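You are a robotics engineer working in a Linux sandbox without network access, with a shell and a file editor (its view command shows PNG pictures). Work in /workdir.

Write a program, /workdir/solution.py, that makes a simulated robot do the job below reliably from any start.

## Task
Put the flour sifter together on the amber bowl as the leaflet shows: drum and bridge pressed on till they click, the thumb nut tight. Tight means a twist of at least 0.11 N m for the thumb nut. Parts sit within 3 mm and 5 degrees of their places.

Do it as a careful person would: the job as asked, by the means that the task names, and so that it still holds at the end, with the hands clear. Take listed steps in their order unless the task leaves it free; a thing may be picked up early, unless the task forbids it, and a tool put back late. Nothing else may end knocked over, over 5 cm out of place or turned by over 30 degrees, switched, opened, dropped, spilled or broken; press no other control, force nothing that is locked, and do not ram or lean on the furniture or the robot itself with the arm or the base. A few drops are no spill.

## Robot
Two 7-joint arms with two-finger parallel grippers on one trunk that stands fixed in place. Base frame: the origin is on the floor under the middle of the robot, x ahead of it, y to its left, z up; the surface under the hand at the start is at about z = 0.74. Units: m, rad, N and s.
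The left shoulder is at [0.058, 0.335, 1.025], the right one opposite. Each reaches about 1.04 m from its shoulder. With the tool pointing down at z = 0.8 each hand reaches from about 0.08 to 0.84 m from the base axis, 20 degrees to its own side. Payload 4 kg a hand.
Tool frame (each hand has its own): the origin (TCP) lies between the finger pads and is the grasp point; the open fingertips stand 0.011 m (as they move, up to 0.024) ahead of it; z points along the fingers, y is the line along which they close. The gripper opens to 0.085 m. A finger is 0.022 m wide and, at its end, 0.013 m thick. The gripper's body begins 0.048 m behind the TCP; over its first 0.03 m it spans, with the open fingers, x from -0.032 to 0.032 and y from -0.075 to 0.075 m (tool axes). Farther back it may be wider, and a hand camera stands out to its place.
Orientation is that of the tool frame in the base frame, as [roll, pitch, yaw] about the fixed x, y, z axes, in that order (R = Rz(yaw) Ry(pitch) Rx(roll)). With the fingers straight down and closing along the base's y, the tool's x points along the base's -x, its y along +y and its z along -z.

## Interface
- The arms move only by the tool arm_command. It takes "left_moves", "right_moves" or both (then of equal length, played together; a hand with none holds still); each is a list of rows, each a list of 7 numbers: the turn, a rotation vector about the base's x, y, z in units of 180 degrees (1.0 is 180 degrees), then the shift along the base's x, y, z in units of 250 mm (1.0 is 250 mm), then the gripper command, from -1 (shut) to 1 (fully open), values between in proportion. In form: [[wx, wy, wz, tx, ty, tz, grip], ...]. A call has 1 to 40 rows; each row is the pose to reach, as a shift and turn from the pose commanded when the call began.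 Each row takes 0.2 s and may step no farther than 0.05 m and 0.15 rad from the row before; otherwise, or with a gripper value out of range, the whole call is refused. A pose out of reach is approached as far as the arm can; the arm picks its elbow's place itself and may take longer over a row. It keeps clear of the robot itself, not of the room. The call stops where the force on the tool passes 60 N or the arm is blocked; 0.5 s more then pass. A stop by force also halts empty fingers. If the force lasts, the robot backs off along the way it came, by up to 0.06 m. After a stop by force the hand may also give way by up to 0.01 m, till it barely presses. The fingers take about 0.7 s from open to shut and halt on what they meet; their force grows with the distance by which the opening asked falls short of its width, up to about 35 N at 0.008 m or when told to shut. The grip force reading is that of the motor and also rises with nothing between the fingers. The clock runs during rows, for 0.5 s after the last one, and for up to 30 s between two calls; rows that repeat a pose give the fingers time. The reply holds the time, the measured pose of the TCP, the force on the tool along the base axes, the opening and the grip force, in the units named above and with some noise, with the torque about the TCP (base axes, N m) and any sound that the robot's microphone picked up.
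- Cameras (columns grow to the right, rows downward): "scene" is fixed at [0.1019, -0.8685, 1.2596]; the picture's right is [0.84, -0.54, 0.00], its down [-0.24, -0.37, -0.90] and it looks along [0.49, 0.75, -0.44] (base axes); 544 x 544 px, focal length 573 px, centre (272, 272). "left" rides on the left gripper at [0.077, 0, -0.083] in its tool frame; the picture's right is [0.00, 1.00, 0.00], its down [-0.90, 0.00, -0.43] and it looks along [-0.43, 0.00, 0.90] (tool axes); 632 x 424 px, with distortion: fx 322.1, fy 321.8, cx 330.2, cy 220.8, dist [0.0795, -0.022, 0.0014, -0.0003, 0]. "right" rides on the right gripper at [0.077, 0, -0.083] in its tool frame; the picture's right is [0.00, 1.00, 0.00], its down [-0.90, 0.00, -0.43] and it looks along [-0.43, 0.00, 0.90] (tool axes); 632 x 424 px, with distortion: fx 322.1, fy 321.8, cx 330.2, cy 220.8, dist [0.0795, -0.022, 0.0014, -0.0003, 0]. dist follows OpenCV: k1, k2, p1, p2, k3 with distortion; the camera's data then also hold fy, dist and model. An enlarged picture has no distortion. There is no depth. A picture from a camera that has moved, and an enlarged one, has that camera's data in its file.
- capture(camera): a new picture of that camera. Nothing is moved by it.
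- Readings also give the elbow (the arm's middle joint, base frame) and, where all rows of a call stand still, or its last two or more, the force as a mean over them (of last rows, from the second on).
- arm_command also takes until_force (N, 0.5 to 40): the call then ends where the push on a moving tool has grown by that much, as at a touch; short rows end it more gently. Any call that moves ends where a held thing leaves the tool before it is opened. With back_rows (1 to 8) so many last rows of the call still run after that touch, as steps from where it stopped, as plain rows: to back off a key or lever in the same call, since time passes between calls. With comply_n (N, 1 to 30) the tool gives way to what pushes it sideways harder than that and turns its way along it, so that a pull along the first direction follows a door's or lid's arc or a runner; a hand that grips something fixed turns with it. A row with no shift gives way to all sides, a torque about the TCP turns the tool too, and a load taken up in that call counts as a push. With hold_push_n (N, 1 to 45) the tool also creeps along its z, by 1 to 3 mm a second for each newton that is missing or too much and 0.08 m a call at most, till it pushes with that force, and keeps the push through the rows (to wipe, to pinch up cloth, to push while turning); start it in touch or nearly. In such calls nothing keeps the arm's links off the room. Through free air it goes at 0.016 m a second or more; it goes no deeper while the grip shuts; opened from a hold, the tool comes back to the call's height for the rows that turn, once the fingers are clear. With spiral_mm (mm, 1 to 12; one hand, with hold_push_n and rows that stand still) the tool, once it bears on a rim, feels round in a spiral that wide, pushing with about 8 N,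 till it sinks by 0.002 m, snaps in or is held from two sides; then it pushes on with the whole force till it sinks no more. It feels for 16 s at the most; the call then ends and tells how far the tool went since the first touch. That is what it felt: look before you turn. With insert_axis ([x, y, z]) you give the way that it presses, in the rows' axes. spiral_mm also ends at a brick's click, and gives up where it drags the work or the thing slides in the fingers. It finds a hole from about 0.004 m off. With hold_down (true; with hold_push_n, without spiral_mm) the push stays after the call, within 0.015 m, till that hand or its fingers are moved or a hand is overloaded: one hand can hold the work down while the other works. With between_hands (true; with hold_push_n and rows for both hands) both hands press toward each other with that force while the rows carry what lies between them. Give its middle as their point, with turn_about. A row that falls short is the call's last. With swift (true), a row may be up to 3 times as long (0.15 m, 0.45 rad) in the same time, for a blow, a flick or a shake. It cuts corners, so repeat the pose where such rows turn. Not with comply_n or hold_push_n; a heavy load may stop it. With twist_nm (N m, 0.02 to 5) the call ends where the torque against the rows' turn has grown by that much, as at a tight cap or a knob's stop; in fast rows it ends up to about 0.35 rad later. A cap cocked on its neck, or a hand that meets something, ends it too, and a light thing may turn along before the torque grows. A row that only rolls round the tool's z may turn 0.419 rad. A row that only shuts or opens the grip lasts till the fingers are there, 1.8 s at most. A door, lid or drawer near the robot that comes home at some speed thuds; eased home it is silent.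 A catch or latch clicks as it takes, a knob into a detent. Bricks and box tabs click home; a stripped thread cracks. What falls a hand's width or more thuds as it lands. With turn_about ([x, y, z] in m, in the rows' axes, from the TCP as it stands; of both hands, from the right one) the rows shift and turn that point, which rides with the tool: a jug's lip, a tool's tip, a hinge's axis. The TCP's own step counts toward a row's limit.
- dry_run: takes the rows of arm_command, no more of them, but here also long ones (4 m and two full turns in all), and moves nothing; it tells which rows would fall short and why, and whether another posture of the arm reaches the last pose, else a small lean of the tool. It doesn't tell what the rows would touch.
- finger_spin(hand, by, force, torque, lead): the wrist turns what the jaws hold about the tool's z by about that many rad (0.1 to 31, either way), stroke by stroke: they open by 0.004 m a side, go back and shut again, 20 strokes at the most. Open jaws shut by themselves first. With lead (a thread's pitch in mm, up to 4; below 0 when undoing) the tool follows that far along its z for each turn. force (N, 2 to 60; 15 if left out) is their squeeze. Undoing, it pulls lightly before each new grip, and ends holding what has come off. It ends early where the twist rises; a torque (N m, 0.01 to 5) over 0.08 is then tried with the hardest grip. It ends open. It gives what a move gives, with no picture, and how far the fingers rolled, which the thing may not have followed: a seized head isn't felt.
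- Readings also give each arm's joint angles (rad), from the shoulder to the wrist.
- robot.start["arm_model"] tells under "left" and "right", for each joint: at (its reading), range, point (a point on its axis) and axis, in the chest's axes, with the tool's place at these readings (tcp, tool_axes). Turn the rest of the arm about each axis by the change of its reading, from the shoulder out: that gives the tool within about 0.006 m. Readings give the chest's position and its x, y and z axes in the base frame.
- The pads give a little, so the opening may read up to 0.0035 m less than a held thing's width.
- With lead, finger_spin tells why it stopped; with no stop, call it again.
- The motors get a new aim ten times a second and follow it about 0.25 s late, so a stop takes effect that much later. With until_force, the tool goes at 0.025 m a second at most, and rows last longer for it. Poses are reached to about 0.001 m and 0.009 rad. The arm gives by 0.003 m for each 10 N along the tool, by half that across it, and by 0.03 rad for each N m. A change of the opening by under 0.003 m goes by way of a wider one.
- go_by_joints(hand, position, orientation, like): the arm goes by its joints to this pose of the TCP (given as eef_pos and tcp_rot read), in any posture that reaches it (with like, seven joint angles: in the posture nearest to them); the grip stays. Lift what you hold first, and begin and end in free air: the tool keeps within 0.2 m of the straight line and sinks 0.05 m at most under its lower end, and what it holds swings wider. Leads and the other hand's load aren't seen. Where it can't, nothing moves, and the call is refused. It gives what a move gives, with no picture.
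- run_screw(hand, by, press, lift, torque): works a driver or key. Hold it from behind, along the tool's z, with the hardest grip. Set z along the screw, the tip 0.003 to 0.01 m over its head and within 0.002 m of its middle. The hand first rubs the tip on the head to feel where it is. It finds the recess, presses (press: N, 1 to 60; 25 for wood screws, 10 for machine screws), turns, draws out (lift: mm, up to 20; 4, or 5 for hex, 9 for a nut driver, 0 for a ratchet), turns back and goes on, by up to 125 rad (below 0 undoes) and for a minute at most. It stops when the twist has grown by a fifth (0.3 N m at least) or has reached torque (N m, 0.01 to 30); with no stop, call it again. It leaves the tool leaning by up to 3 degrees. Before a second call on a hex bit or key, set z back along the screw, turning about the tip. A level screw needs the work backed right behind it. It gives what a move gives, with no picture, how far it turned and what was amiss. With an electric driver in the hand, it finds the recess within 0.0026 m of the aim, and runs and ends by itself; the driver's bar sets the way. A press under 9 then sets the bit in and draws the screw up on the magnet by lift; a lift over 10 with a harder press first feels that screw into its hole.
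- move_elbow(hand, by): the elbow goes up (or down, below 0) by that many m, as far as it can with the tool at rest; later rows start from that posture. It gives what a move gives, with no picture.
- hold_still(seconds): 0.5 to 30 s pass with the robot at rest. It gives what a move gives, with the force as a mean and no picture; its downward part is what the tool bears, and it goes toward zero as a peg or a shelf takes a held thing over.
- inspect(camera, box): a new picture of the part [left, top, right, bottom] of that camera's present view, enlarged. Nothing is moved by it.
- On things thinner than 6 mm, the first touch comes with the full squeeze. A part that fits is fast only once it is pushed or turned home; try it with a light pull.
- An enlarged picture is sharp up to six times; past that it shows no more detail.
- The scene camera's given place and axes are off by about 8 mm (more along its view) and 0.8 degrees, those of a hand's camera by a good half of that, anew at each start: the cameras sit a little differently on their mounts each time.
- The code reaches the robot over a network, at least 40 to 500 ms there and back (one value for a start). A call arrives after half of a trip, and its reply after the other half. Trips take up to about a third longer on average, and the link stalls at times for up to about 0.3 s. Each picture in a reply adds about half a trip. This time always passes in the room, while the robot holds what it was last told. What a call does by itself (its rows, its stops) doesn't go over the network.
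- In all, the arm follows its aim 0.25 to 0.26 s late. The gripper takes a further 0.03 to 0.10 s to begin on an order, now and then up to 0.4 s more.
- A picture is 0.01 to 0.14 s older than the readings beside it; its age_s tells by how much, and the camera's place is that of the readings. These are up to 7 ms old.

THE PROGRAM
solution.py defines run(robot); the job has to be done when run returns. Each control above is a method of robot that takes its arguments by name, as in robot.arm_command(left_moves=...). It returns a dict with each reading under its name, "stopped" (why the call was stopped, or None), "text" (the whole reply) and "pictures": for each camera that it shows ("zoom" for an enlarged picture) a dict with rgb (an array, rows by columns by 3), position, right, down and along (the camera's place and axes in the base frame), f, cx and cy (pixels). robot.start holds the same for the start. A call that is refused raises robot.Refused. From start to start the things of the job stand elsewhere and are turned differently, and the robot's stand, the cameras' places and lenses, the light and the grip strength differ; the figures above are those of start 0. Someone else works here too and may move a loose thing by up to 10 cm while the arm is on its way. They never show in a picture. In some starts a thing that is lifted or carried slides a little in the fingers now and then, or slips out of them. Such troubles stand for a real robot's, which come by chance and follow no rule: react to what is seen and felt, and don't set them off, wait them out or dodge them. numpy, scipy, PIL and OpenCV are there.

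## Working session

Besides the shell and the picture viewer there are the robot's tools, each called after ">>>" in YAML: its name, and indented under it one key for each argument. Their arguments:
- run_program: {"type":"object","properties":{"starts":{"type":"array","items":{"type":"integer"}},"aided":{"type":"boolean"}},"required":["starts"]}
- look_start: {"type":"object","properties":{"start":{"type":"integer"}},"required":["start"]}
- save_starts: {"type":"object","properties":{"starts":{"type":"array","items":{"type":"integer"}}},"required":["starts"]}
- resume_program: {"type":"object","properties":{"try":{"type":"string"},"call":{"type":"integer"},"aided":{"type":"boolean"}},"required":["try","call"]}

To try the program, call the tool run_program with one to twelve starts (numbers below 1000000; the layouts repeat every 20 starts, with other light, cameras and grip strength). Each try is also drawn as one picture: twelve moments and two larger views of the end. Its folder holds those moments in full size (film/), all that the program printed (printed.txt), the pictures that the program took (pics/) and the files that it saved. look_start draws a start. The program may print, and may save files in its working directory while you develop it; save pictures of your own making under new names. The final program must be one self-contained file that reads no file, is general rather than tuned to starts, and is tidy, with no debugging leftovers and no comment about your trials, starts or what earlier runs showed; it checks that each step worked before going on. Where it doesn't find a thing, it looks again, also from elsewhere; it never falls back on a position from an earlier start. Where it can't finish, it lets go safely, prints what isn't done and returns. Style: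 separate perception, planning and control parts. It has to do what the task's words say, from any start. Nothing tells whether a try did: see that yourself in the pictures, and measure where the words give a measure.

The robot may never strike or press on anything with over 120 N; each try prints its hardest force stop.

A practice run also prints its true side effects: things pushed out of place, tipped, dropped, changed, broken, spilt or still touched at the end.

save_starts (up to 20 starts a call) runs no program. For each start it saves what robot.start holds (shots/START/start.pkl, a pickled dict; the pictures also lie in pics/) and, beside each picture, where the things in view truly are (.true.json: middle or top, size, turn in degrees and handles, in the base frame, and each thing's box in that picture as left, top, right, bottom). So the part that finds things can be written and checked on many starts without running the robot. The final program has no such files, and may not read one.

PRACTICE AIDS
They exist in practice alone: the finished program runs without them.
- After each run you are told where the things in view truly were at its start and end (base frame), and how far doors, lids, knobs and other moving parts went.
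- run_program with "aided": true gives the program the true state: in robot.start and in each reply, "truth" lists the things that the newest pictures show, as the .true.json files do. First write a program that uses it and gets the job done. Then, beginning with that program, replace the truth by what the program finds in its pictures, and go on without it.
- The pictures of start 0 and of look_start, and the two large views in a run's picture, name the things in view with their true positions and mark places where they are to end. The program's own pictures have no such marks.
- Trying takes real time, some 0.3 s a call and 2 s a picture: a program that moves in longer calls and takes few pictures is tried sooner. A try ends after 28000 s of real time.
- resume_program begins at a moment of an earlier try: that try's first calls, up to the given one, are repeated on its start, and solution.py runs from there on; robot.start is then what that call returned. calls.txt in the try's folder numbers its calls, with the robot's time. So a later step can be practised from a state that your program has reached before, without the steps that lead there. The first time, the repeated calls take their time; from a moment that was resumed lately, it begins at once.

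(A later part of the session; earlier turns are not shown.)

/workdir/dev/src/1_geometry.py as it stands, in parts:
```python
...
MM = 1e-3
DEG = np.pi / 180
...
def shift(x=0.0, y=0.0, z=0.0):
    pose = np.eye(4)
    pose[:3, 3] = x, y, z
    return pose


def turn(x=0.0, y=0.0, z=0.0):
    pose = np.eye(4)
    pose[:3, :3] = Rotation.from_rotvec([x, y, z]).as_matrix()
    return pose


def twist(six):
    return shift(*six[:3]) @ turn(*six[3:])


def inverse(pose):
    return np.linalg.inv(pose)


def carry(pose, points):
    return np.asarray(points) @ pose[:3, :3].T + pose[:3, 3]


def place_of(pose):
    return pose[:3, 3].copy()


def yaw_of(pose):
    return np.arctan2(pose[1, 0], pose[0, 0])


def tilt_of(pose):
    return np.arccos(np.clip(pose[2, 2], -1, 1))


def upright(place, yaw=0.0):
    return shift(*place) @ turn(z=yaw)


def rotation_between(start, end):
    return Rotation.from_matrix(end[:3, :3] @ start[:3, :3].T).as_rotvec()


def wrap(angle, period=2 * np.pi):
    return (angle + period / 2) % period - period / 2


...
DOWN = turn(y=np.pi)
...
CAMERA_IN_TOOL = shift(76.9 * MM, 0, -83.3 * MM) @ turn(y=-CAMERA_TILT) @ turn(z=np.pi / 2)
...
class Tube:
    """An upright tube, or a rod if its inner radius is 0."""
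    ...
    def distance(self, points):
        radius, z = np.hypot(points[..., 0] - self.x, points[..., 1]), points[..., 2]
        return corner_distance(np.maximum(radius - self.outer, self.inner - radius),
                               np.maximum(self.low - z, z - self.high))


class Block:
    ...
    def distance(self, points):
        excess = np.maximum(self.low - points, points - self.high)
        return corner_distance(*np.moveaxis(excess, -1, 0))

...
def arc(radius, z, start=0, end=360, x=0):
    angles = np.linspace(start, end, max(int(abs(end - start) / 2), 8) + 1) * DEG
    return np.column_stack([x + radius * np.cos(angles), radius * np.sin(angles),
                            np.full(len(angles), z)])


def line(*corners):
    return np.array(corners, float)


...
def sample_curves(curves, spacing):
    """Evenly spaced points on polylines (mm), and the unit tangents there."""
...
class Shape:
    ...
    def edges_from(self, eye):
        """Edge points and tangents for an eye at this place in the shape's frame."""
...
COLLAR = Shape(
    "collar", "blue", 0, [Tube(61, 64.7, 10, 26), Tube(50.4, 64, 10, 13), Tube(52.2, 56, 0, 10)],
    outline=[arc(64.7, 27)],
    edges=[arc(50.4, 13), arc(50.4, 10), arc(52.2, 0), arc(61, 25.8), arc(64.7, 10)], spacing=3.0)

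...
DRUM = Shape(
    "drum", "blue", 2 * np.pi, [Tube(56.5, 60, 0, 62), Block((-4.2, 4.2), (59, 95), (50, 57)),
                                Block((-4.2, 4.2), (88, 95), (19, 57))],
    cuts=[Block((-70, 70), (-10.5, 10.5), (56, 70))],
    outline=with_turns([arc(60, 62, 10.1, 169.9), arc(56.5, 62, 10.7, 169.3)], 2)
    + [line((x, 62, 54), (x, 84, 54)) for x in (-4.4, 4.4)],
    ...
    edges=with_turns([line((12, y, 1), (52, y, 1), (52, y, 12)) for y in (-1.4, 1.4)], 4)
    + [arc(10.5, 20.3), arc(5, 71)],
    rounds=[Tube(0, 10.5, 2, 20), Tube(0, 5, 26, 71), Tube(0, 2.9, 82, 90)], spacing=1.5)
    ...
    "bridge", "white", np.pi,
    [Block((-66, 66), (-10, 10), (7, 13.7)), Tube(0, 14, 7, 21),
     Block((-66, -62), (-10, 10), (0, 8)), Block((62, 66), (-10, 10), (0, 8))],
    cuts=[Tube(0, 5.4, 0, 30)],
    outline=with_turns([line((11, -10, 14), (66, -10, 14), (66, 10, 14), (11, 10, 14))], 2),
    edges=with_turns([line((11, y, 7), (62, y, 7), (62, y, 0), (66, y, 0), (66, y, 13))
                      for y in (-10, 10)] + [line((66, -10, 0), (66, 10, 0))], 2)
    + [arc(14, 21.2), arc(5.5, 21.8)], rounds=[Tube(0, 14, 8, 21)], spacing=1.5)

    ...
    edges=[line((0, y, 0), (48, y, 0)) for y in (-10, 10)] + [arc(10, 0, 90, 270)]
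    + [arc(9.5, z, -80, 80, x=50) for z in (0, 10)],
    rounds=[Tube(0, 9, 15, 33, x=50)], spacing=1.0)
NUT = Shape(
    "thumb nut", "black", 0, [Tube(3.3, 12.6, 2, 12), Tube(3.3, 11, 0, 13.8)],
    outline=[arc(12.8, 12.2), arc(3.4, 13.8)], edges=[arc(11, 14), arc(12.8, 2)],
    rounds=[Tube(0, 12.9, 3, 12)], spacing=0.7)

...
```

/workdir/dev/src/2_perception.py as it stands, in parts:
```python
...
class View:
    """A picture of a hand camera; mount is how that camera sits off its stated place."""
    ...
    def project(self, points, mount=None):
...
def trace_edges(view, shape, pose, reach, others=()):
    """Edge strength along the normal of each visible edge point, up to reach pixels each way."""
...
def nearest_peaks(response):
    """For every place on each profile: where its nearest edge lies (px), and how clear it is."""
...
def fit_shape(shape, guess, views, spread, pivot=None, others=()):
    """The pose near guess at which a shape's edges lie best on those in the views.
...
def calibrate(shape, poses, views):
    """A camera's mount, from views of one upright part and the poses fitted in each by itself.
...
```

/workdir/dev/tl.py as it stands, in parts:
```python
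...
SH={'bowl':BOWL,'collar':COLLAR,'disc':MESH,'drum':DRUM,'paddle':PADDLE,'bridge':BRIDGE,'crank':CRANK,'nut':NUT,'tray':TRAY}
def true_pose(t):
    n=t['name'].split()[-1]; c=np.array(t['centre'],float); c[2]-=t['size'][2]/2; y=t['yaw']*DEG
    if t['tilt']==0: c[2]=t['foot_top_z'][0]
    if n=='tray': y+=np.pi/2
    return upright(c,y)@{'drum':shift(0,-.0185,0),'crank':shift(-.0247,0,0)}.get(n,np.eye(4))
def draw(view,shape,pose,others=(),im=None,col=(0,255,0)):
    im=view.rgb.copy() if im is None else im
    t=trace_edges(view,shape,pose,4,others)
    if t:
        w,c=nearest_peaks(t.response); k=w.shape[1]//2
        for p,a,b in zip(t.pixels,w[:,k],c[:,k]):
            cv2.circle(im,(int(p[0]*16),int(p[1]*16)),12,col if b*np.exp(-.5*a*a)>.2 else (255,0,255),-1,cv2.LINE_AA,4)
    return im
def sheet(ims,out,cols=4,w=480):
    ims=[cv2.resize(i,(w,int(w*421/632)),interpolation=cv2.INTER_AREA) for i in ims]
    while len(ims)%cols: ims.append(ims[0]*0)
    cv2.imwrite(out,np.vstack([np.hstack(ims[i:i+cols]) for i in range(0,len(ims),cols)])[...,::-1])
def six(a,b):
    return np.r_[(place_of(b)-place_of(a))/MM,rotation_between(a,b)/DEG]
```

View /workdir/pics/m.png

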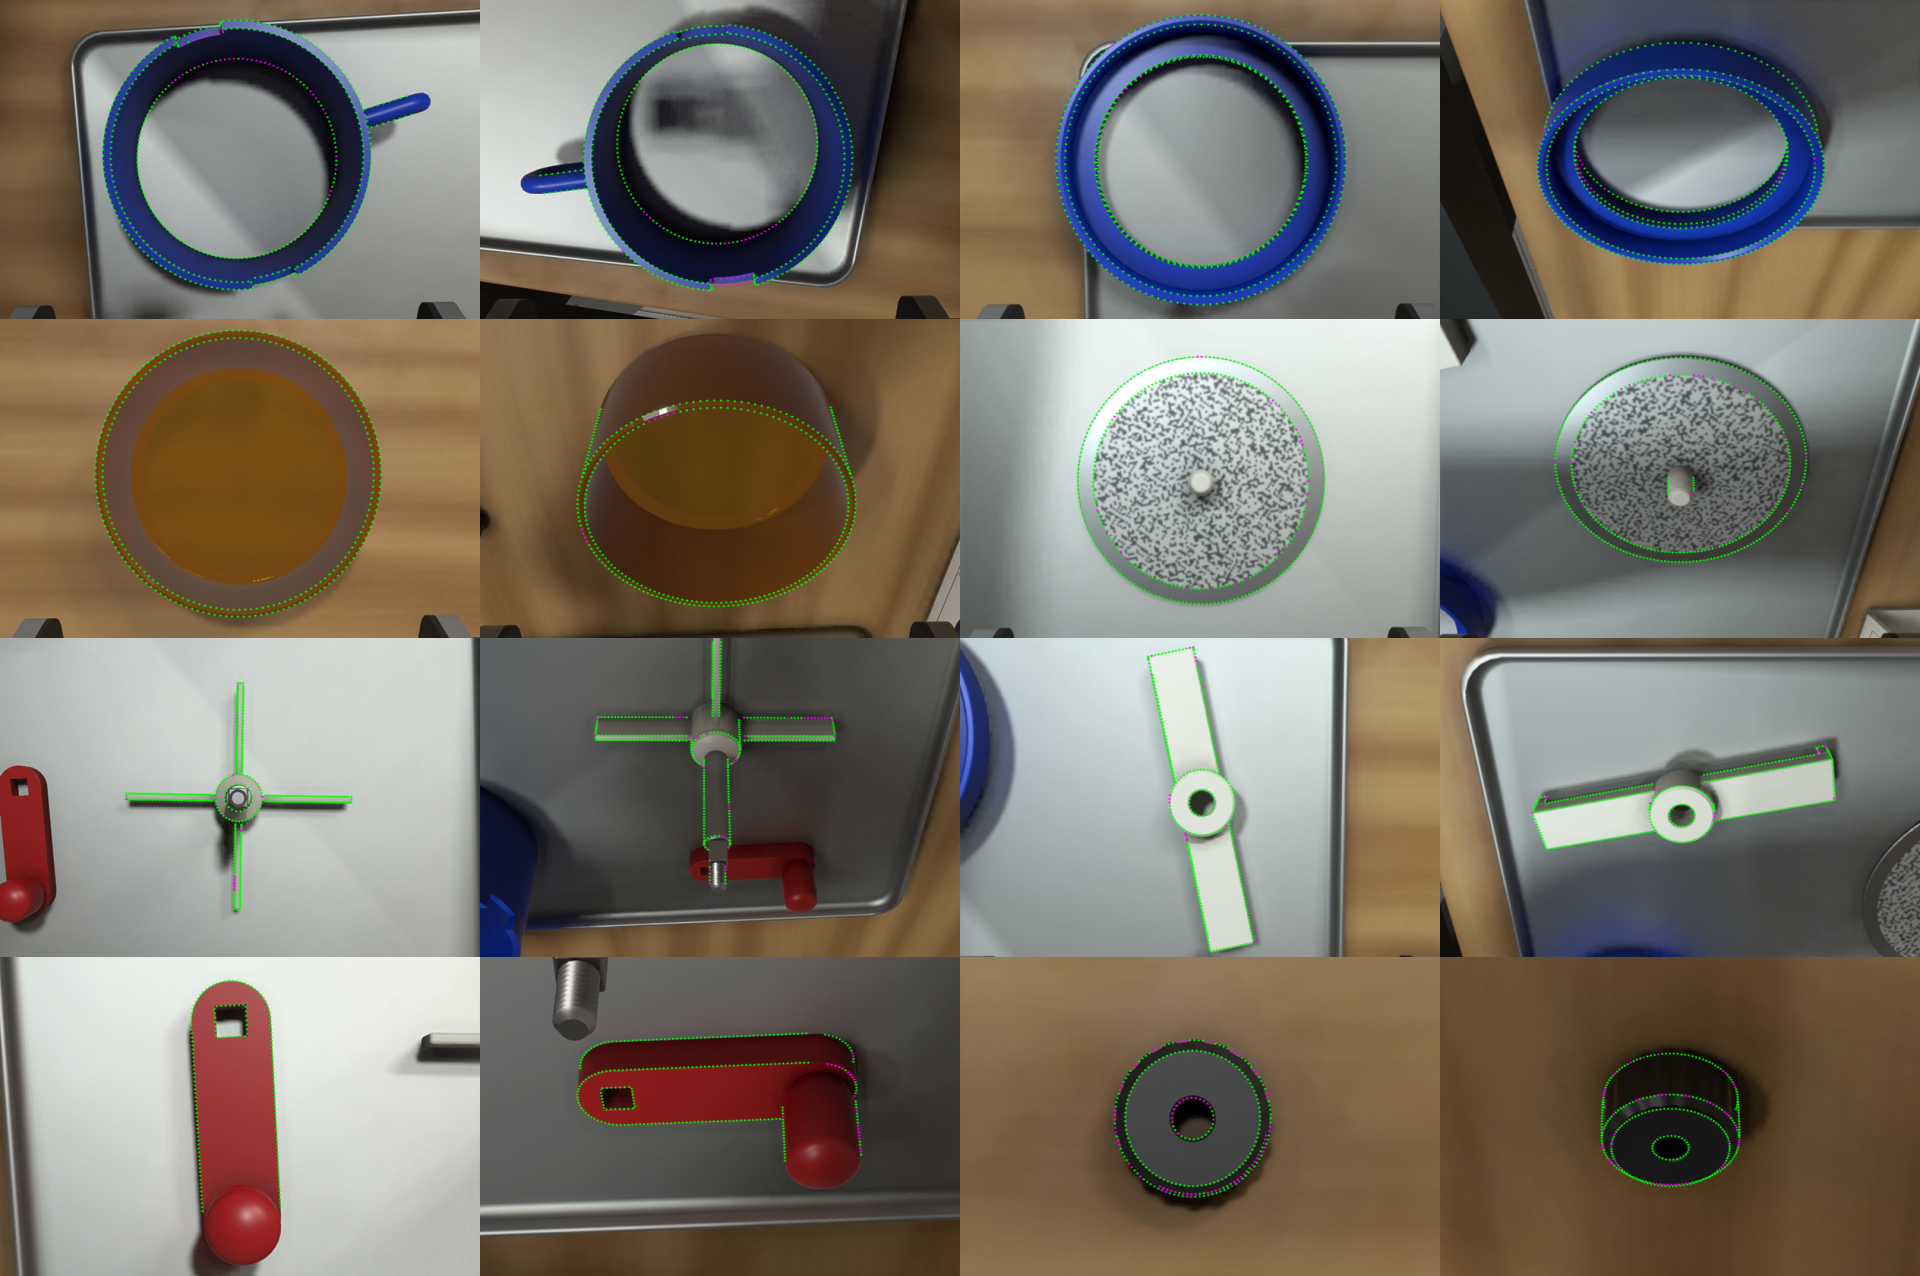

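```bash
cd /workdir; cat > /tmp/h.py <<'EOF'
exec(open('/workdir/dev/tl.py').read())
D,T,M=pickle.load(open('dev/geo9.pkl','rb'))
T={k.split()[-1]:v for k,v in T.items()}
mounts=pickle.load(open('dev/m9.pkl','rb'))
for h,names in (('right',['drum','bowl','nut','crank','paddle']),('left',['collar','disc','bridge'])):
    obs=[]
    for j,n in enumerate(names):
        for k in D:
            if k.startswith(n) and k[-1].isdigit():
                v=View(D[k][1],mounts[h],0.085); f=fit_shape(SH[n],true_pose(T[n]),[v],(1.5,1.5,1.5,0,0,1))
                rd=D[k][2]; tool=shift(*rd[h+'_eef_pos'])@turn(*Rotation.from_euler('xyz',rd[h+'_tcp_rot']).as_rotvec())
                pc=carry(inverse(v.camera),carry(f.pose,[0,0,SH[n].level]))
                obs.append((j,v.stated,tool@CAMERA_IN_TOOL,pc,k))
    for mode in (0,1,.5):
        def res(x):
            o=[]
            for j,a,b,pc,k in obs:
                q=carry(inverse(twist(x[:6])),(1-mode)*carry(inverse(a),x[6+3*j:9+3*j])+mode*carry(inverse(b),x[6+3*j:9+3*j]))
                o.append((q[:2]/q[2]-pc[:2]/pc[2])*pc[2])
            return np.array(o).ravel()/MM
        x0=np.r_[np.zeros(6),np.concatenate([carry(true_pose(T[n]),[0,0,SH[n].level]) for n in names])]
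        s=least_squares(res,x0,x_scale=1e-3); r=res(s.x).reshape(-1,2)
        print(h,mode,s.x[:6]*1e3,r.std(0),((s.x-x0)[6:]*1e3))
        if mode==0: print(r.T)
EOF
export OMP_NUM_THREADS=1 OPENBLAS_NUM_THREADS=1; time python3 /tmp/h.py
```

```text
right 0 [-0.35  1.63 -7.18  4.67  7.    0.83] [0.11 0.1 ] [-0.48 -1.64  0.7  -0.39 -0.46  0.78 -0.5  -0.81  0.7  -0.41 -0.57  0.54 -0.13 -0.1  -0.78]
[[ 0.1  -0.1  -0.05  0.    0.04 -0.02  0.08 -0.07 -0.04 -0.01  0.01 -0.07 -0.03  0.13  0.13 -0.25  0.08  0.13  0.13 -0.07 -0.18 -0.05  0.12  0.02  0.06  0.1  -0.27 -0.02  0.03  0.24 -0.02 -0.17]
 [-0.    0.03  0.08  0.12 -0.09  0.14  0.08 -0.01 -0.17  0.11  0.05 -0.06 -0.08 -0.07  0.03  0.03  0.04 -0.15  0.07 -0.03  0.08  0.11 -0.29 -0.06  0.03 -0.17  0.13  0.14  0.   -0.03 -0.11  0.07]]
right 1 [ 0.18  0.26 -9.05 -0.94  4.58  3.17] [0.13 0.15] [-0.42 -0.88 -0.01 -0.39  0.35  0.34 -0.48 -0.09 -0.05 -0.55  0.14 -0.13  0.02  0.58 -1.43]
right 0.5 [-0.1   0.84 -7.09  1.85  5.87  1.87] [0.09 0.11] [-0.45 -1.26  0.29 -0.39 -0.06  0.44 -0.48 -0.45  0.31 -0.38 -0.22  0.24 -0.05  0.24 -0.97]
left 0 [ -0.08   1.13  -9.15  10.97   0.36 -13.06] [0.08 0.15] [-0.11 -0.45  0.36  0.14 -1.17  0.15  0.31 -0.83 -0.25]
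[[-0.01 -0.09  0.04  0.08 -0.07 -0.09  0.01  0.05  0.03  0.15 -0.02 -0.07 -0.04  0.13  0.04 -0.21  0.03 -0.   -0.04  0.07]
 [-0.07  0.07 -0.1   0.29  0.01 -0.04  0.02  0.07 -0.32 -0.01  0.3  -0.06  0.14 -0.11 -0.19  0.12  0.12 -0.06 -0.08 -0.1 ]]
left 1 [-0.23  0.4  -3.18 11.24 -0.27 -2.51] [0.13 0.11] [-0.36  0.33 -0.72 -0.22 -0.25 -0.03 -0.    0.08 -0.62]
left 0.5 [-0.17  0.72 -5.6  11.17  0.13 -7.9 ] [0.08 0.11] [-0.24 -0.06 -0.21 -0.04 -0.71  0.07  0.15 -0.38 -0.44]
real	0m17.794s
user	0m17.041s
sys	0m0.744s
```

```bash
cd /workdir; cat > dev/dims.py <<'EOF'
exec(open('/workdir/dev/tl.py').read())
def curve_offsets(S,items,reach=5):
    """items: (view,pose,others)"""
    import copy
    for ci,c in enumerate(list(S.curves)+list(S.rounds)):
        s=copy.copy(S); s.rounds=[]
        if isinstance(c,Tube): s.rounds=[c]; s.points=np.zeros((0,3)); s.tangents=np.zeros((0,3))
        else: s.points,s.tangents=sample_curves([c],S.spacing/2)
        A=[];b=[];n=0
        for v,p,o in items:
            t=trace_edges(v,s,p,reach,o)
            if not t: continue
            w,cl=nearest_peaks(t.response); k=w.shape[1]//2; w=w[:,k];cl=cl[:,k]; n+=len(w)
            loc=carry(inverse(p),t.points)
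            if isinstance(c,Tube): e=loc-[c.x,0,0]; e[:,2]=0
            else:
                tn=s.tangents[np.argmin(((loc[:,None]-s.points)**2).sum(2),1)]
                e=np.cross(tn,[0,0,1.]); cen=np.array([0.05,0,0]) if S.name=='crank' and c[:,0].min()>45 else 0
                e*=np.sign(((loc-cen)*e).sum(1))[:,None]
            e=e/np.maximum(np.linalg.norm(e,axis=1),1e-9)[:,None]
            J=[((v.project(carry(p,loc+1e-4*d))-t.pixels)*t.normals).sum(1)*10 for d in (e,np.array([0,0,1.]))]
            g=cl>.3; A.append(np.array(J).T[g]); b.append(w[g])
        if not A: continue
        A=np.vstack(A);b=np.concatenate(b)
        if len(b)<10: continue
        x=least_squares(lambda x:np.r_[A@x-b,x*.5],[0,0],loss='cauchy',f_scale=.5).x
        d=(f'round r{c.outer*1e3:.1f} z{c.low*1e3:.0f}' if isinstance(c,Tube) else f'{c[0].round(1)}..{len(c)}')
        print(f'   {d:34s} out {x[0]:+.2f} up {x[1]:+.2f}  seen {len(b)/n:.2f} n{n} med {np.median(abs(A@x-b)):.2f}')
if __name__=='__main__':
  D,T,M=pickle.load(open('dev/geo9.pkl','rb'))
  T={k.split()[-1]:v for k,v in T.items()}
  mounts=pickle.load(open('dev/m9.pkl','rb'))
  for n,h in (('collar','left'),('disc','left'),('paddle','right'),('bridge','left'),('crank','right'),('nut','right')):
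    V=[View(D[k][1],mounts[h],0.085) for k in D if k.startswith(n)]
    tp=true_pose(T[n])@shift(z=.0007 if h=='right' else .0001)
    f=fit_shape(SH[n],tp,[v for v in V if v.focal[0]<1500] or V,(2,2,0,0,0,2)); print(n,six(tp,f.pose),round(f.support,2))
    curve_offsets(SH[n],[(v,fit_shape(SH[n],f.pose,[v],(.15,.15,0,0,0,0)).pose,()) for v in V])
EOF
export OMP_NUM_THREADS=1 OPENBLAS_NUM_THREADS=1; time python3 dev/dims.py
```

```text
collar [-0.12 -0.48  0.    0.    0.    0.  ] 0.93
   [64.7  0.  27. ]..181              out +0.19 up -0.10  seen 1.00 n2168 med 0.25
   [50.4  0.  13. ]..181              out -0.15 up +0.15  seen 1.00 n1688 med 0.27
   [50.4  0.  10. ]..181              out +0.16 up +0.26  seen 1.00 n1350 med 0.96
   [52.2  0.   0. ]..181              out -0.23 up +0.26  seen 0.98 n1125 med 0.30
   [61.   0.  25.8]..181              out -0.09 up -0.03  seen 1.00 n2040 med 0.21
   [64.7  0.  10. ]..181              out +0.12 up +0.08  seen 1.00 n543 med 0.23
disc [ 0.29 -1.24  0.    0.    0.    0.  ] 0.91
   [60.2  0.   2.5]..181              out -0.03 up +0.04  seen 1.00 n2280 med 0.39
   [52.6  0.   2.7]..181              out -0.06 up -0.04  seen 0.96 n2066 med 0.48
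   round r6.0 z5                      out +0.04 up +0.00  seen 0.92 n98 med 0.46
paddle [-0.01  0.05  0.    0.    0.    0.07] 0.84
   [12.  -1.4 12.7]..4                out -0.06 up -0.12  seen 0.96 n806 med 0.42
   [ 1.4 12.  12.7]..4                out -0.05 up -0.23  seen 0.99 n892 med 0.39
   [-12.    1.4  12.7]..4             out -0.08 up -0.02  seen 0.96 n508 med 0.32
   [ -1.4 -12.   12.7]..4             out -0.02 up -0.23  seen 0.98 n741 med 0.40
   [12.  -1.4  1. ]..3                out -0.02 up -0.34  seen 0.99 n128 med 0.24
   [12.   1.4  1. ]..3                out -0.00 up -0.08  seen 1.00 n404 med 0.39
   [ 1.4 12.   1. ]..3                out +0.01 up +0.56  seen 1.00 n418 med 0.32
   [-1.4 12.   1. ]..3                out -0.12 up -0.38  seen 1.00 n188 med 0.20
   [-12.    1.4   1. ]..3             out +0.08 up +0.06  seen 1.00 n274 med 0.26
   [-12.   -1.4   1. ]..3             out +0.02 up +0.00  seen 1.00 n53 med 0.12
   [ -1.4 -12.    1. ]..3             out -0.08 up -0.02  seen 0.99 n121 med 0.34
   [  1.4 -12.    1. ]..3             out -0.08 up -0.16  seen 0.97 n355 med 0.70
   [10.5  0.  20.3]..181              out -0.09 up +0.45  seen 0.99 n695 med 0.46
   [ 5.  0. 71.]..181                 out -0.04 up -0.06  seen 1.00 n314 med 0.53
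   round r10.5 z2                     out -0.05 up +0.00  seen 0.99 n166 med 0.26
   round r5.0 z26                     out -0.04 up +0.00  seen 0.99 n596 med 0.25
   round r2.9 z82                     out +0.06 up +0.00  seen 0.96 n96 med 0.85
bridge [ 0.25 -0.8   0.    0.    0.    0.32] 0.9
   [ 11. -10.  14.]..4                out +0.02 up -0.15  seen 0.99 n1254 med 0.28
   [-11.  10.  14.]..4                out +0.02 up -0.17  seen 0.99 n1318 med 0.41
   [ 11. -10.   7.]..5                out +0.09 up +0.78  seen 0.98 n182 med 0.13
   [11. 10.  7.]..5                   out +0.12 up +0.40  seen 0.99 n504 med 0.32
   [-11.  10.   7.]..5                out +0.02 up +0.25  seen 0.99 n496 med 0.30
   [-11. -10.   7.]..5                out -0.08 up +0.43  seen 0.98 n217 med 0.21
   [-66.  10.   0.]..2                out +0.13 up -0.05  seen 1.00 n26 med 0.49
   [14.   0.  21.2]..181              out +0.09 up +0.18  seen 1.00 n1170 med 0.31
   [ 5.5  0.  21.8]..181              out +0.06 up +0.18  seen 1.00 n460 med 0.29
   round r14.0 z8                     out +0.06 up +0.00  seen 1.00 n86 med 0.34
crank [-0.1  -0.52  0.    0.    0.    0.31] 0.88
   [  0. -10.  10.]..2                out -0.04 up -0.02  seen 1.00 n542 med 0.09
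   [ 0. 10. 10.]..2                   out -0.03 up -0.13  seen 1.00 n569 med 0.09
   [ 0. 10. 10.]..91                  out -0.00 up -0.07  seen 1.00 n372 med 0.19
   [ 3.9 -3.9 10. ]..2                out -0.04 up -0.06  seen 1.00 n90 med 0.19
   [ 3.9  3.9 10. ]..2                out +0.05 up +0.05  seen 1.00 n90 med 0.19
   [-3.9  3.9 10. ]..2                out +0.15 up +0.03  seen 1.00 n90 med 0.22
   [-3.9 -3.9 10. ]..2                out +0.01 up -0.03  seen 1.00 n90 med 0.17
   [  0. -10.   0.]..2                out -0.58 up +0.19  seen 0.84 n96 med 1.27
   [ 0. 10.  0.]..2                   out -0.05 up +0.21  seen 1.00 n384 med 0.14
   [ 0. 10.  0.]..91                  out +0.01 up +0.38  seen 1.00 n169 med 0.18
   [51.6 -9.4  0. ]..81               out +0.27 up -0.16  seen 0.97 n102 med 0.63
   [51.6 -9.4 10. ]..81               out +0.35 up -0.35  seen 1.00 n111 med 0.33
   round r9.0 z15                     out -0.05 up +0.00  seen 1.00 n180 med 0.51
nut [-0.47 -0.92  0.    0.    0.    0.  ] 0.72
   [12.8  0.  12.2]..181              out +0.17 up -0.18  seen 1.00 n1374 med 1.00
   [ 3.4  0.  13.8]..181              out -0.02 up -0.19  seen 1.00 n366 med 0.20
   [11.  0. 14.]..181                 out +0.02 up +0.05  seen 1.00 n1182 med 0.14
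   [12.8  0.   2. ]..181              out +0.20 up +0.08  seen 0.94 n697 med 1.06
   round r12.9 z3                     out +0.11 up +0.00  seen 1.00 n130 med 0.28
real	0m24.670s
user	0m22.865s
sys	0m1.767s
```

```bash
cd /workdir; python3 - <<'EOF'
p='dev/src/1_geometry.py'; s=open(p).read()
for a,b in [("outline=[arc(64.7, 27)]","outline=[arc(64.85, 26.9)]"),
("edges=[arc(50.4, 13), arc(50.4, 10), arc(52.2, 0), arc(61, 25.8), arc(64.7, 10)], spacing=3.0)","edges=[arc(50.3, 13.1), arc(52, 0.2), arc(60.9, 25.8), arc(64.8, 10)], spacing=2.5)"),
("Tube(50.4, 64, 10, 13), Tube(52.2, 56, 0, 10)","Tube(50.3, 64, 10, 13), Tube(52, 56, 0, 10)"),
("12.7)","12.5)"),("arc(10.5, 20.3)","arc(10.4, 20.7)"),
("line((11, -10, 14), (66, -10, 14), (66, 10, 14), (11, 10, 14))","line((11, -10, 13.9), (66, -10, 13.9), (66, 10, 13.9), (11, 10, 13.9))"),
("(11, y, 7), (62, y, 7),","(11, y, 7.4), (62, y, 7.4),"),("(7, 13.7)), Tube(0, 14, 7, 21)","(7.4, 13.7)), Tube(0, 14, 7.4, 21)"),
("arc(14, 21.2), arc(5.5, 21.8)","arc(14.05, 21.4), arc(5.55, 22)"),("arc(9.5, z","arc(9.8, z"),
("arc(12.8, 12.2), arc(3.4, 13.8)], edges=[arc(11, 14), arc(12.8, 2)]","arc(12.95, 12), arc(3.4, 13.6)], edges=[arc(11, 14), arc(12.95, 2)]"),("Tube(0, 12.9, 3, 12)","Tube(0, 13, 3, 12)"),("Tube(3.3, 11, 0, 13.8)","Tube(3.4, 11, 0, 13.7)")]:
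    assert a in s,a; s=s.replace(a,b)
open(p,'w').write(s)
EOF
cat > dev/src/4_control.py <<'EOF'
# ======================================================================================
# Control
# ======================================================================================

FULL_OPENING = 0.085


class Setback(Exception):
    """A step did not go as planned, and may be tried again."""


class Rig:
    """The robot, with its latest readings and what its microphone has heard."""

    def __init__(self, robot):
        self.robot, self.reading, self.clicks = robot, robot.start, 0

    def call(self, control, **arguments):
        reply = getattr(self.robot, control)(**arguments)
        if "time_s" in reply:
            self.reading = reply
        self.clicks += "click" in reply["text"]
        return reply


class Arm:
    """Motion, gripper and camera of one arm."""

    def __init__(self, rig, side):
        self.rig, self.side = rig, side
        self.sign = 1 if side == "left" else -1
        chest = np.array(rig.reading["chest position"])
        self.shoulder = chest + rig.reading["arm_model"][side]["point"][1]
        self.mount, self.opening = np.eye(4), FULL_OPENING

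    def read(self, name):
        return np.array(self.rig.reading[f"{self.side}_{name}"])

    @property
    def pose(self):
        turned = Rotation.from_euler("xyz", self.read("tcp_rot")).as_rotvec()
        return shift(*self.read("eef_pos")) @ turn(*turned)

    @property
    def width(self):
        return float(self.read("gripper_width"))

    @property
    def wrist(self):
        return Wrist(self.read("joint angles")[6], self.pose, self.shoulder)

    def play(self, start, poses, **options):
        """Run through poses given as if the arm stood at start; tells why it stopped, if it did."""
        grip = 2 * self.opening / FULL_OPENING - 1
        rows = [[*(rotation_between(start, pose) / np.pi).tolist(),
                 *((place_of(pose) - place_of(start)) / 0.25).tolist(), grip] for pose in poses]
        return self.rig.call("arm_command", **{f"{self.side}_moves": rows}, **options)["stopped"]

    def move(self, *waypoints, step=0.04, start=None):
        """Go through waypoints in free air, turning the way that the wrist allows."""
        poses = smooth_path(self.wrist, self.pose if start is None else start, waypoints, step)
        while len(poses) > 1:
            turned = np.cumsum([np.linalg.norm(rotation_between(a, b))
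                                for a, b in zip(poses, poses[1:])])
            count = min(int(np.sum(turned < 3.0)), 40)
            stopped = self.play(poses[0], poses[1:count + 1])
            if stopped:
                raise Setback(f"the {self.side} arm was stopped on its way: {stopped}")
            poses = poses[count:]

    def slide(self, offset, step, **options):
        """Shift in a straight line by steps of this length; tells why it stopped, if it did."""
        count = int(np.clip(np.ceil(np.linalg.norm(offset) / step), 1, 40))
        poses = [shift(*(np.asarray(offset) * k / count)) for k in range(1, count + 1)]
        return self.play(np.eye(4), poses, **options)

    def rise(self, height, step=0.01):
        return self.slide((0, 0, height), step)

    def lower(self, depth, force, step=MM):
        """Go down until something pushes back with this force; tells whether it did."""
        return bool(self.slide((0, 0, -depth), step, until_force=force))

    def open(self, opening):
        self.opening = opening
        self.play(np.eye(4), [np.eye(4)] * 2)

    def shut(self):
        self.open(0.0)

    def force(self):
        self.rig.call("hold_still", seconds=1.0)
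        return self.read("ft_force")

    def picture(self, points=None):
        """A view of the hand camera: all of it, or enlarged round these points."""
        if points is None:
            picture = self.rig.call("capture", camera=self.side)["pictures"][self.side]
        else:
            whole = self.rig.robot.start["pictures"][self.side]
            box = zoom_box(whole, self.pose @ CAMERA_IN_TOOL @ self.mount, points)
            picture = self.rig.call("inspect", camera=self.side, box=box)["pictures"]["zoom"]
        return View(picture, self.mount, self.width)


EOF
cat > dev/src/3_planning.py <<'EOF'
# ======================================================================================
# Planning
# ======================================================================================

WRIST_LIMIT = 2.95


def heading(tool):
    """The tool's turn about the vertical, from pointing down with its camera toward the robot."""
    level = tool @ DOWN
    return np.arctan2(level[1, 0] - level[0, 1], level[0, 0] + level[1, 1])


class Wrist(namedtuple("Wrist", "angle tool shoulder")):
    """The last joint's angle at a tool pose, for foreseeing its angle at other poses."""

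    def bearing(self, tool):
        return np.arctan2(*(tool[:2, 3] - self.shoulder[:2])[::-1])

    def toward(self, tool):
        """The turn about the vertical that leads to this pose, and the wrist there."""
        swing = self.bearing(tool) - self.bearing(self.tool)
        turns = wrap(heading(tool) - heading(self.tool)) + np.array([0, 2, -2]) * np.pi
        strain = np.maximum(abs(self.angle + turns - swing) - WRIST_LIMIT, 0)
        best = turns[np.argmin(12 * strain + abs(turns))]
        return best, Wrist(self.angle + best - swing, tool, self.shoulder)

    def effort(self, *tools):
        """A cost for visiting these poses in turn: long turns, and angles near the limit."""
        wrist, cost = self, 0.0
        for tool in tools:
            angle, wrist = wrist.toward(tool)
            cost += 0.2 * abs(angle) + 3 * max(abs(wrist.angle) - 2.4, 0)
        return cost


def smooth_path(wrist, start, waypoints, step):
    """Poses from start through the waypoints, close enough together to be one row each."""
    poses = [start]
    for end in waypoints:
        start = poses[-1]
        angle, wrist = wrist.toward(end)
        lean = rotation_between(start, turn(z=-angle) @ end)
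        offset = place_of(end) - place_of(start)
        rows = max(np.linalg.norm(offset) / step, (abs(angle) + np.linalg.norm(lean)) / 0.145)
        speeds = np.r_[0.5, np.ones(max(int(np.ceil(rows)) - 1, 0)), 0.5]
        for share in np.cumsum(speeds) / speeds.sum():
            pose = turn(z=share * angle) @ turn(*(share * lean)) @ start
            pose[:3, 3] = place_of(start) + share * offset
            poses.append(pose)
    return poses


def look_pose(target, distance, yaw=0.0, pitch=0.0, roll=0.0):
    """A tool pose that shows the target just ahead of the fingers, at this distance."""
    tool = turn(z=yaw) @ turn(y=pitch) @ turn(x=roll) @ DOWN
    spot = carry(CAMERA_IN_TOOL @ turn(x=0.12), (0, 0, distance))
    return shift(*(np.asarray(target) - carry(tool, spot))) @ tool


def zoom_box(picture, camera, points):
    """The part of a camera's picture that holds these points."""
    seen = carry(inverse(camera), points)
    pixels = seen[:, :2] / np.maximum(seen[:, 2:], 0.03) * picture["f"] + (picture["cx"], picture["cy"])
    size = np.array(picture["rgb"].shape[1::-1])
    low, high = np.clip([pixels.min(0), pixels.max(0)], 0, size)
    half = np.clip(((high - low + 12) / size).max(), 0.2, 1) * size / 2
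    middle = np.clip((low + high) / 2, half, size - half)
    return [int(round(v)) for v in (*(middle - half), *(middle + half))]


def frame_points(shape, pose, margin):
    """Points that enclose a shape with a margin."""
    around = margin * np.vstack([np.eye(3), -np.eye(3)])
    points = shape.edges_from(np.array([1.0, 0, 1]))[0]
    return carry(pose, (points[::3, None] + around).reshape(-1, 3))


EOF
cat > dev/hook.py <<'EOF'

# ---- development hook ----
import pickle as _pk, time as _tm, re as _re
np.set_printoptions(precision=2, suppress=True, linewidth=220)
_out=open('out.txt','w'); _log=[]; _truth={}; _state={'n':0,'pic':0,'t':0}
def P(*a): print(*a,file=_out,flush=True)
_print=print
def print(*a):
    P('>>',*a)
    if 'not done' in str(a).lower() or 'Done' in str(a): _print(*a)
def six(a,b): return np.r_[(place_of(b)-place_of(a))/MM,rotation_between(a,b)/DEG]
def true_pose(t):
    n=t['name'].split()[-1]; c=np.array(t['centre'],float); c[2]-=t['size'][2]/2; y=t['yaw']*DEG
    if t['tilt']==0: c[2]=t['foot_top_z'][0]
    if n=='tray': y+=np.pi/2
    return upright(c,y)@{'drum':shift(0,-.0185,0),'crank':shift(-.0247,0,0)}.get(n,np.eye(4))
_call=Rig.call
def _logged(self,control,**a):
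    r=_call(self,control,**a); _state['n']+=1
    for t in r.get('truth') or []: _truth[t['name'].replace('sifter ','').replace('amber ','')]=t
    if 'time_s' in r:
        h='left' if 'left_moves' in a or a.get('hand')=='left' else 'right' if 'right_moves' in a or a.get('hand')=='right' else _state.get('h','left'); _state['h']=h
        extra=[l for l in r['text'].split('\n') if not _re.match(r'(time_s|left_|right_|chest|(left|right) joints allow|truth)',l)]
        o={k:v for k,v in a.items() if not k.endswith('_moves')}
        rows=a.get(h+'_moves')
        P(f"  c{_state['n']} t{r['time_s']:.0f} {control[:6]} {h[0]} {len(rows) if rows else ''} {o or ''} p{(np.array(r[h+'_eef_pos'])*1e3).round(1)} f{r[h+'_ft_force']} w{r[h+'_gripper_width']*1e3:.1f} q7 {r[h+'_joint angles'][6]:.2f}",'| '+' / '.join(extra)[:330] if extra else '')
    return r
Rig.call=_logged
_pic=Arm.picture
def _picture(self,*a,**k):
    v=_pic(self,*a,**k); _state['pic']+=1; v.id=_state['pic']; v.side=self.side; v.width=self.width; v.call=_state['n']
    v.truth=dict(_truth); _views.append(v)
    return v
_views=[]
Arm.picture=_picture
_fit=fit_shape
def fit_shape(shape,guess,views,spread,pivot=None,others=(),**k):
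    f=_fit(shape,guess,views,spread,pivot,others,**k)
    _log.append(dict(shape=shape.name,guess=guess,views=[v.id for v in views],spread=spread,pivot=pivot,others=[(s.name,p) for s,p in others],fit=tuple(f),k=k))
    P(f"    fit#{len(_log)-1} {shape.name} v{[v.id for v in views]} at{(place_of(f.pose)*1e3).round(1)} yaw{yaw_of(f.pose)/DEG:.1f} tilt{tilt_of(f.pose)/DEG:.1f} d{six(guess,f.pose).round(1)} sup{f.support:.2f} col{f.colour:.2f} err{(f.error/np.repeat([MM,DEG],3)).round(1)}")
    return f
_run=run
def run(robot):
    for t in robot.start.get('truth') or []: _truth[t['name'].replace('sifter ','').replace('amber ','')]=t
    try: _run(robot)
    finally:
        V={v.id:dict(png=cv2.imencode('.png',v.rgb)[1].tobytes(),stated=v.stated,mount=v.mount,focal=v.focal,centre=v.centre,lens=v.lens,width=v.width,side=v.side,call=v.call,truth=v.truth) for v in _views}
        _pk.dump((V,_log),open('log.pkl','wb'))
EOF
cat > dev/e6.py <<'EOF'
def run(robot):
    rig=Rig(robot); arms={s:Arm(rig,s) for s in('left','right')}
    def park(a): a.move(shift(0.33,0.52*a.sign,1.04)@DOWN)
    park(arms['right'])
    for s,n,S in (('left','collar',COLLAR),('right','drum',DRUM)):
        a=arms[s]
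        for x,y in ((0.33,0.45),(0.58,0.45),(0.58,0.13),(0.33,0.13)):
            a.move(shift(x,y*a.sign,1.05)@DOWN); a.picture()
        p=true_pose(_truth[n]); c=carry(p,[0,0,S.level*0.7]); away=-np.sign(a.wrist.angle)
        V=[];F=[]
        for yaw,pitch,roll,d in ((0,.3,0,.25),(20,.1,.4,.23),(60,-.1,0,.23),(110,.2,-.4,.24),(170,.3,0,.23),(140,-.1,.2,.25)):
            a.move(look_pose(c,d,away*yaw*DEG,pitch,roll)); v=a.picture(frame_points(S,p,.01)); V.append(v)
            F.append(fit_shape(S,p,[v],(6,6,6,.5,.5,2)).pose)
        a.mount,q,w=calibrate(S,F,V); P('CAL',s,six(np.eye(4),a.mount),six(p,q),w)
        for v in _views:
            if v.side==s: v.mount=a.mount
        park(a)
EOF
cat > dev/build.sh <<'EOF'
#!/bin/bash
cd /workdir
case "$1" in
 final) cat dev/src/*.py > solution.py;;
 dev) cat dev/src/*.py dev/hook.py > solution.py;;
 *) cat dev/src/*.py dev/$1.py dev/hook.py > solution.py;;
esac
python3 -m py_compile solution.py && wc -l solution.py
EOF
chmod +x dev/build.sh; dev/build.sh e6
cat >> dev/tl.py <<'EOF'
NAMES={s.name:s for s in SH.values()}
def load(d):
    V,L=pickle.load(open(d+'/log.pkl','rb'))
    class Lazy(dict):
        def __missing__(self,i):
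            r=V[i]; c=r['stated']
            pic=dict(rgb=cv2.imdecode(np.frombuffer(r['png'],np.uint8),1),position=c[:3,3],right=c[:3,0],down=c[:3,1],along=c[:3,2],f=r['focal'][0],fy=r['focal'][1],cx=r['centre'][0]+.5,cy=r['centre'][1]+.5,dist=r['lens'])
            v=View(pic,r['mount'],r['width']); v.truth=r['truth']; v.side=r['side']; v.id=i; self[i]=v; return v
    z=Lazy(); z.raw=V
    return z,L
def show(d,ids,out='/workdir/pics/m.png',cols=3,w=632):
    V,L=load(d); ims=[]
    for i in ids:
        if isinstance(i,str): im=V[int(i[1:])].rgb.copy(); cv2.putText(im,i,(4,14),0,.5,(255,255,0)); ims.append(im); continue
        l=L[i]
        for k in l['views']:
            S=NAMES.get(l['shape']) or [s for s in globals().values() if isinstance(s,Shape) and s.name==l['shape']][0]
            im=draw(V[k],S,l['fit'][0],[(NAMES[n],p) for n,p in l['others'] if n in NAMES]); cv2.putText(im,f"#{i} {l['shape']} v{k}",(4,14),0,.5,(255,255,0)); ims.append(im)
    sheet(ims,out,cols,w)
EOF
```

```text
830 solution.py
```

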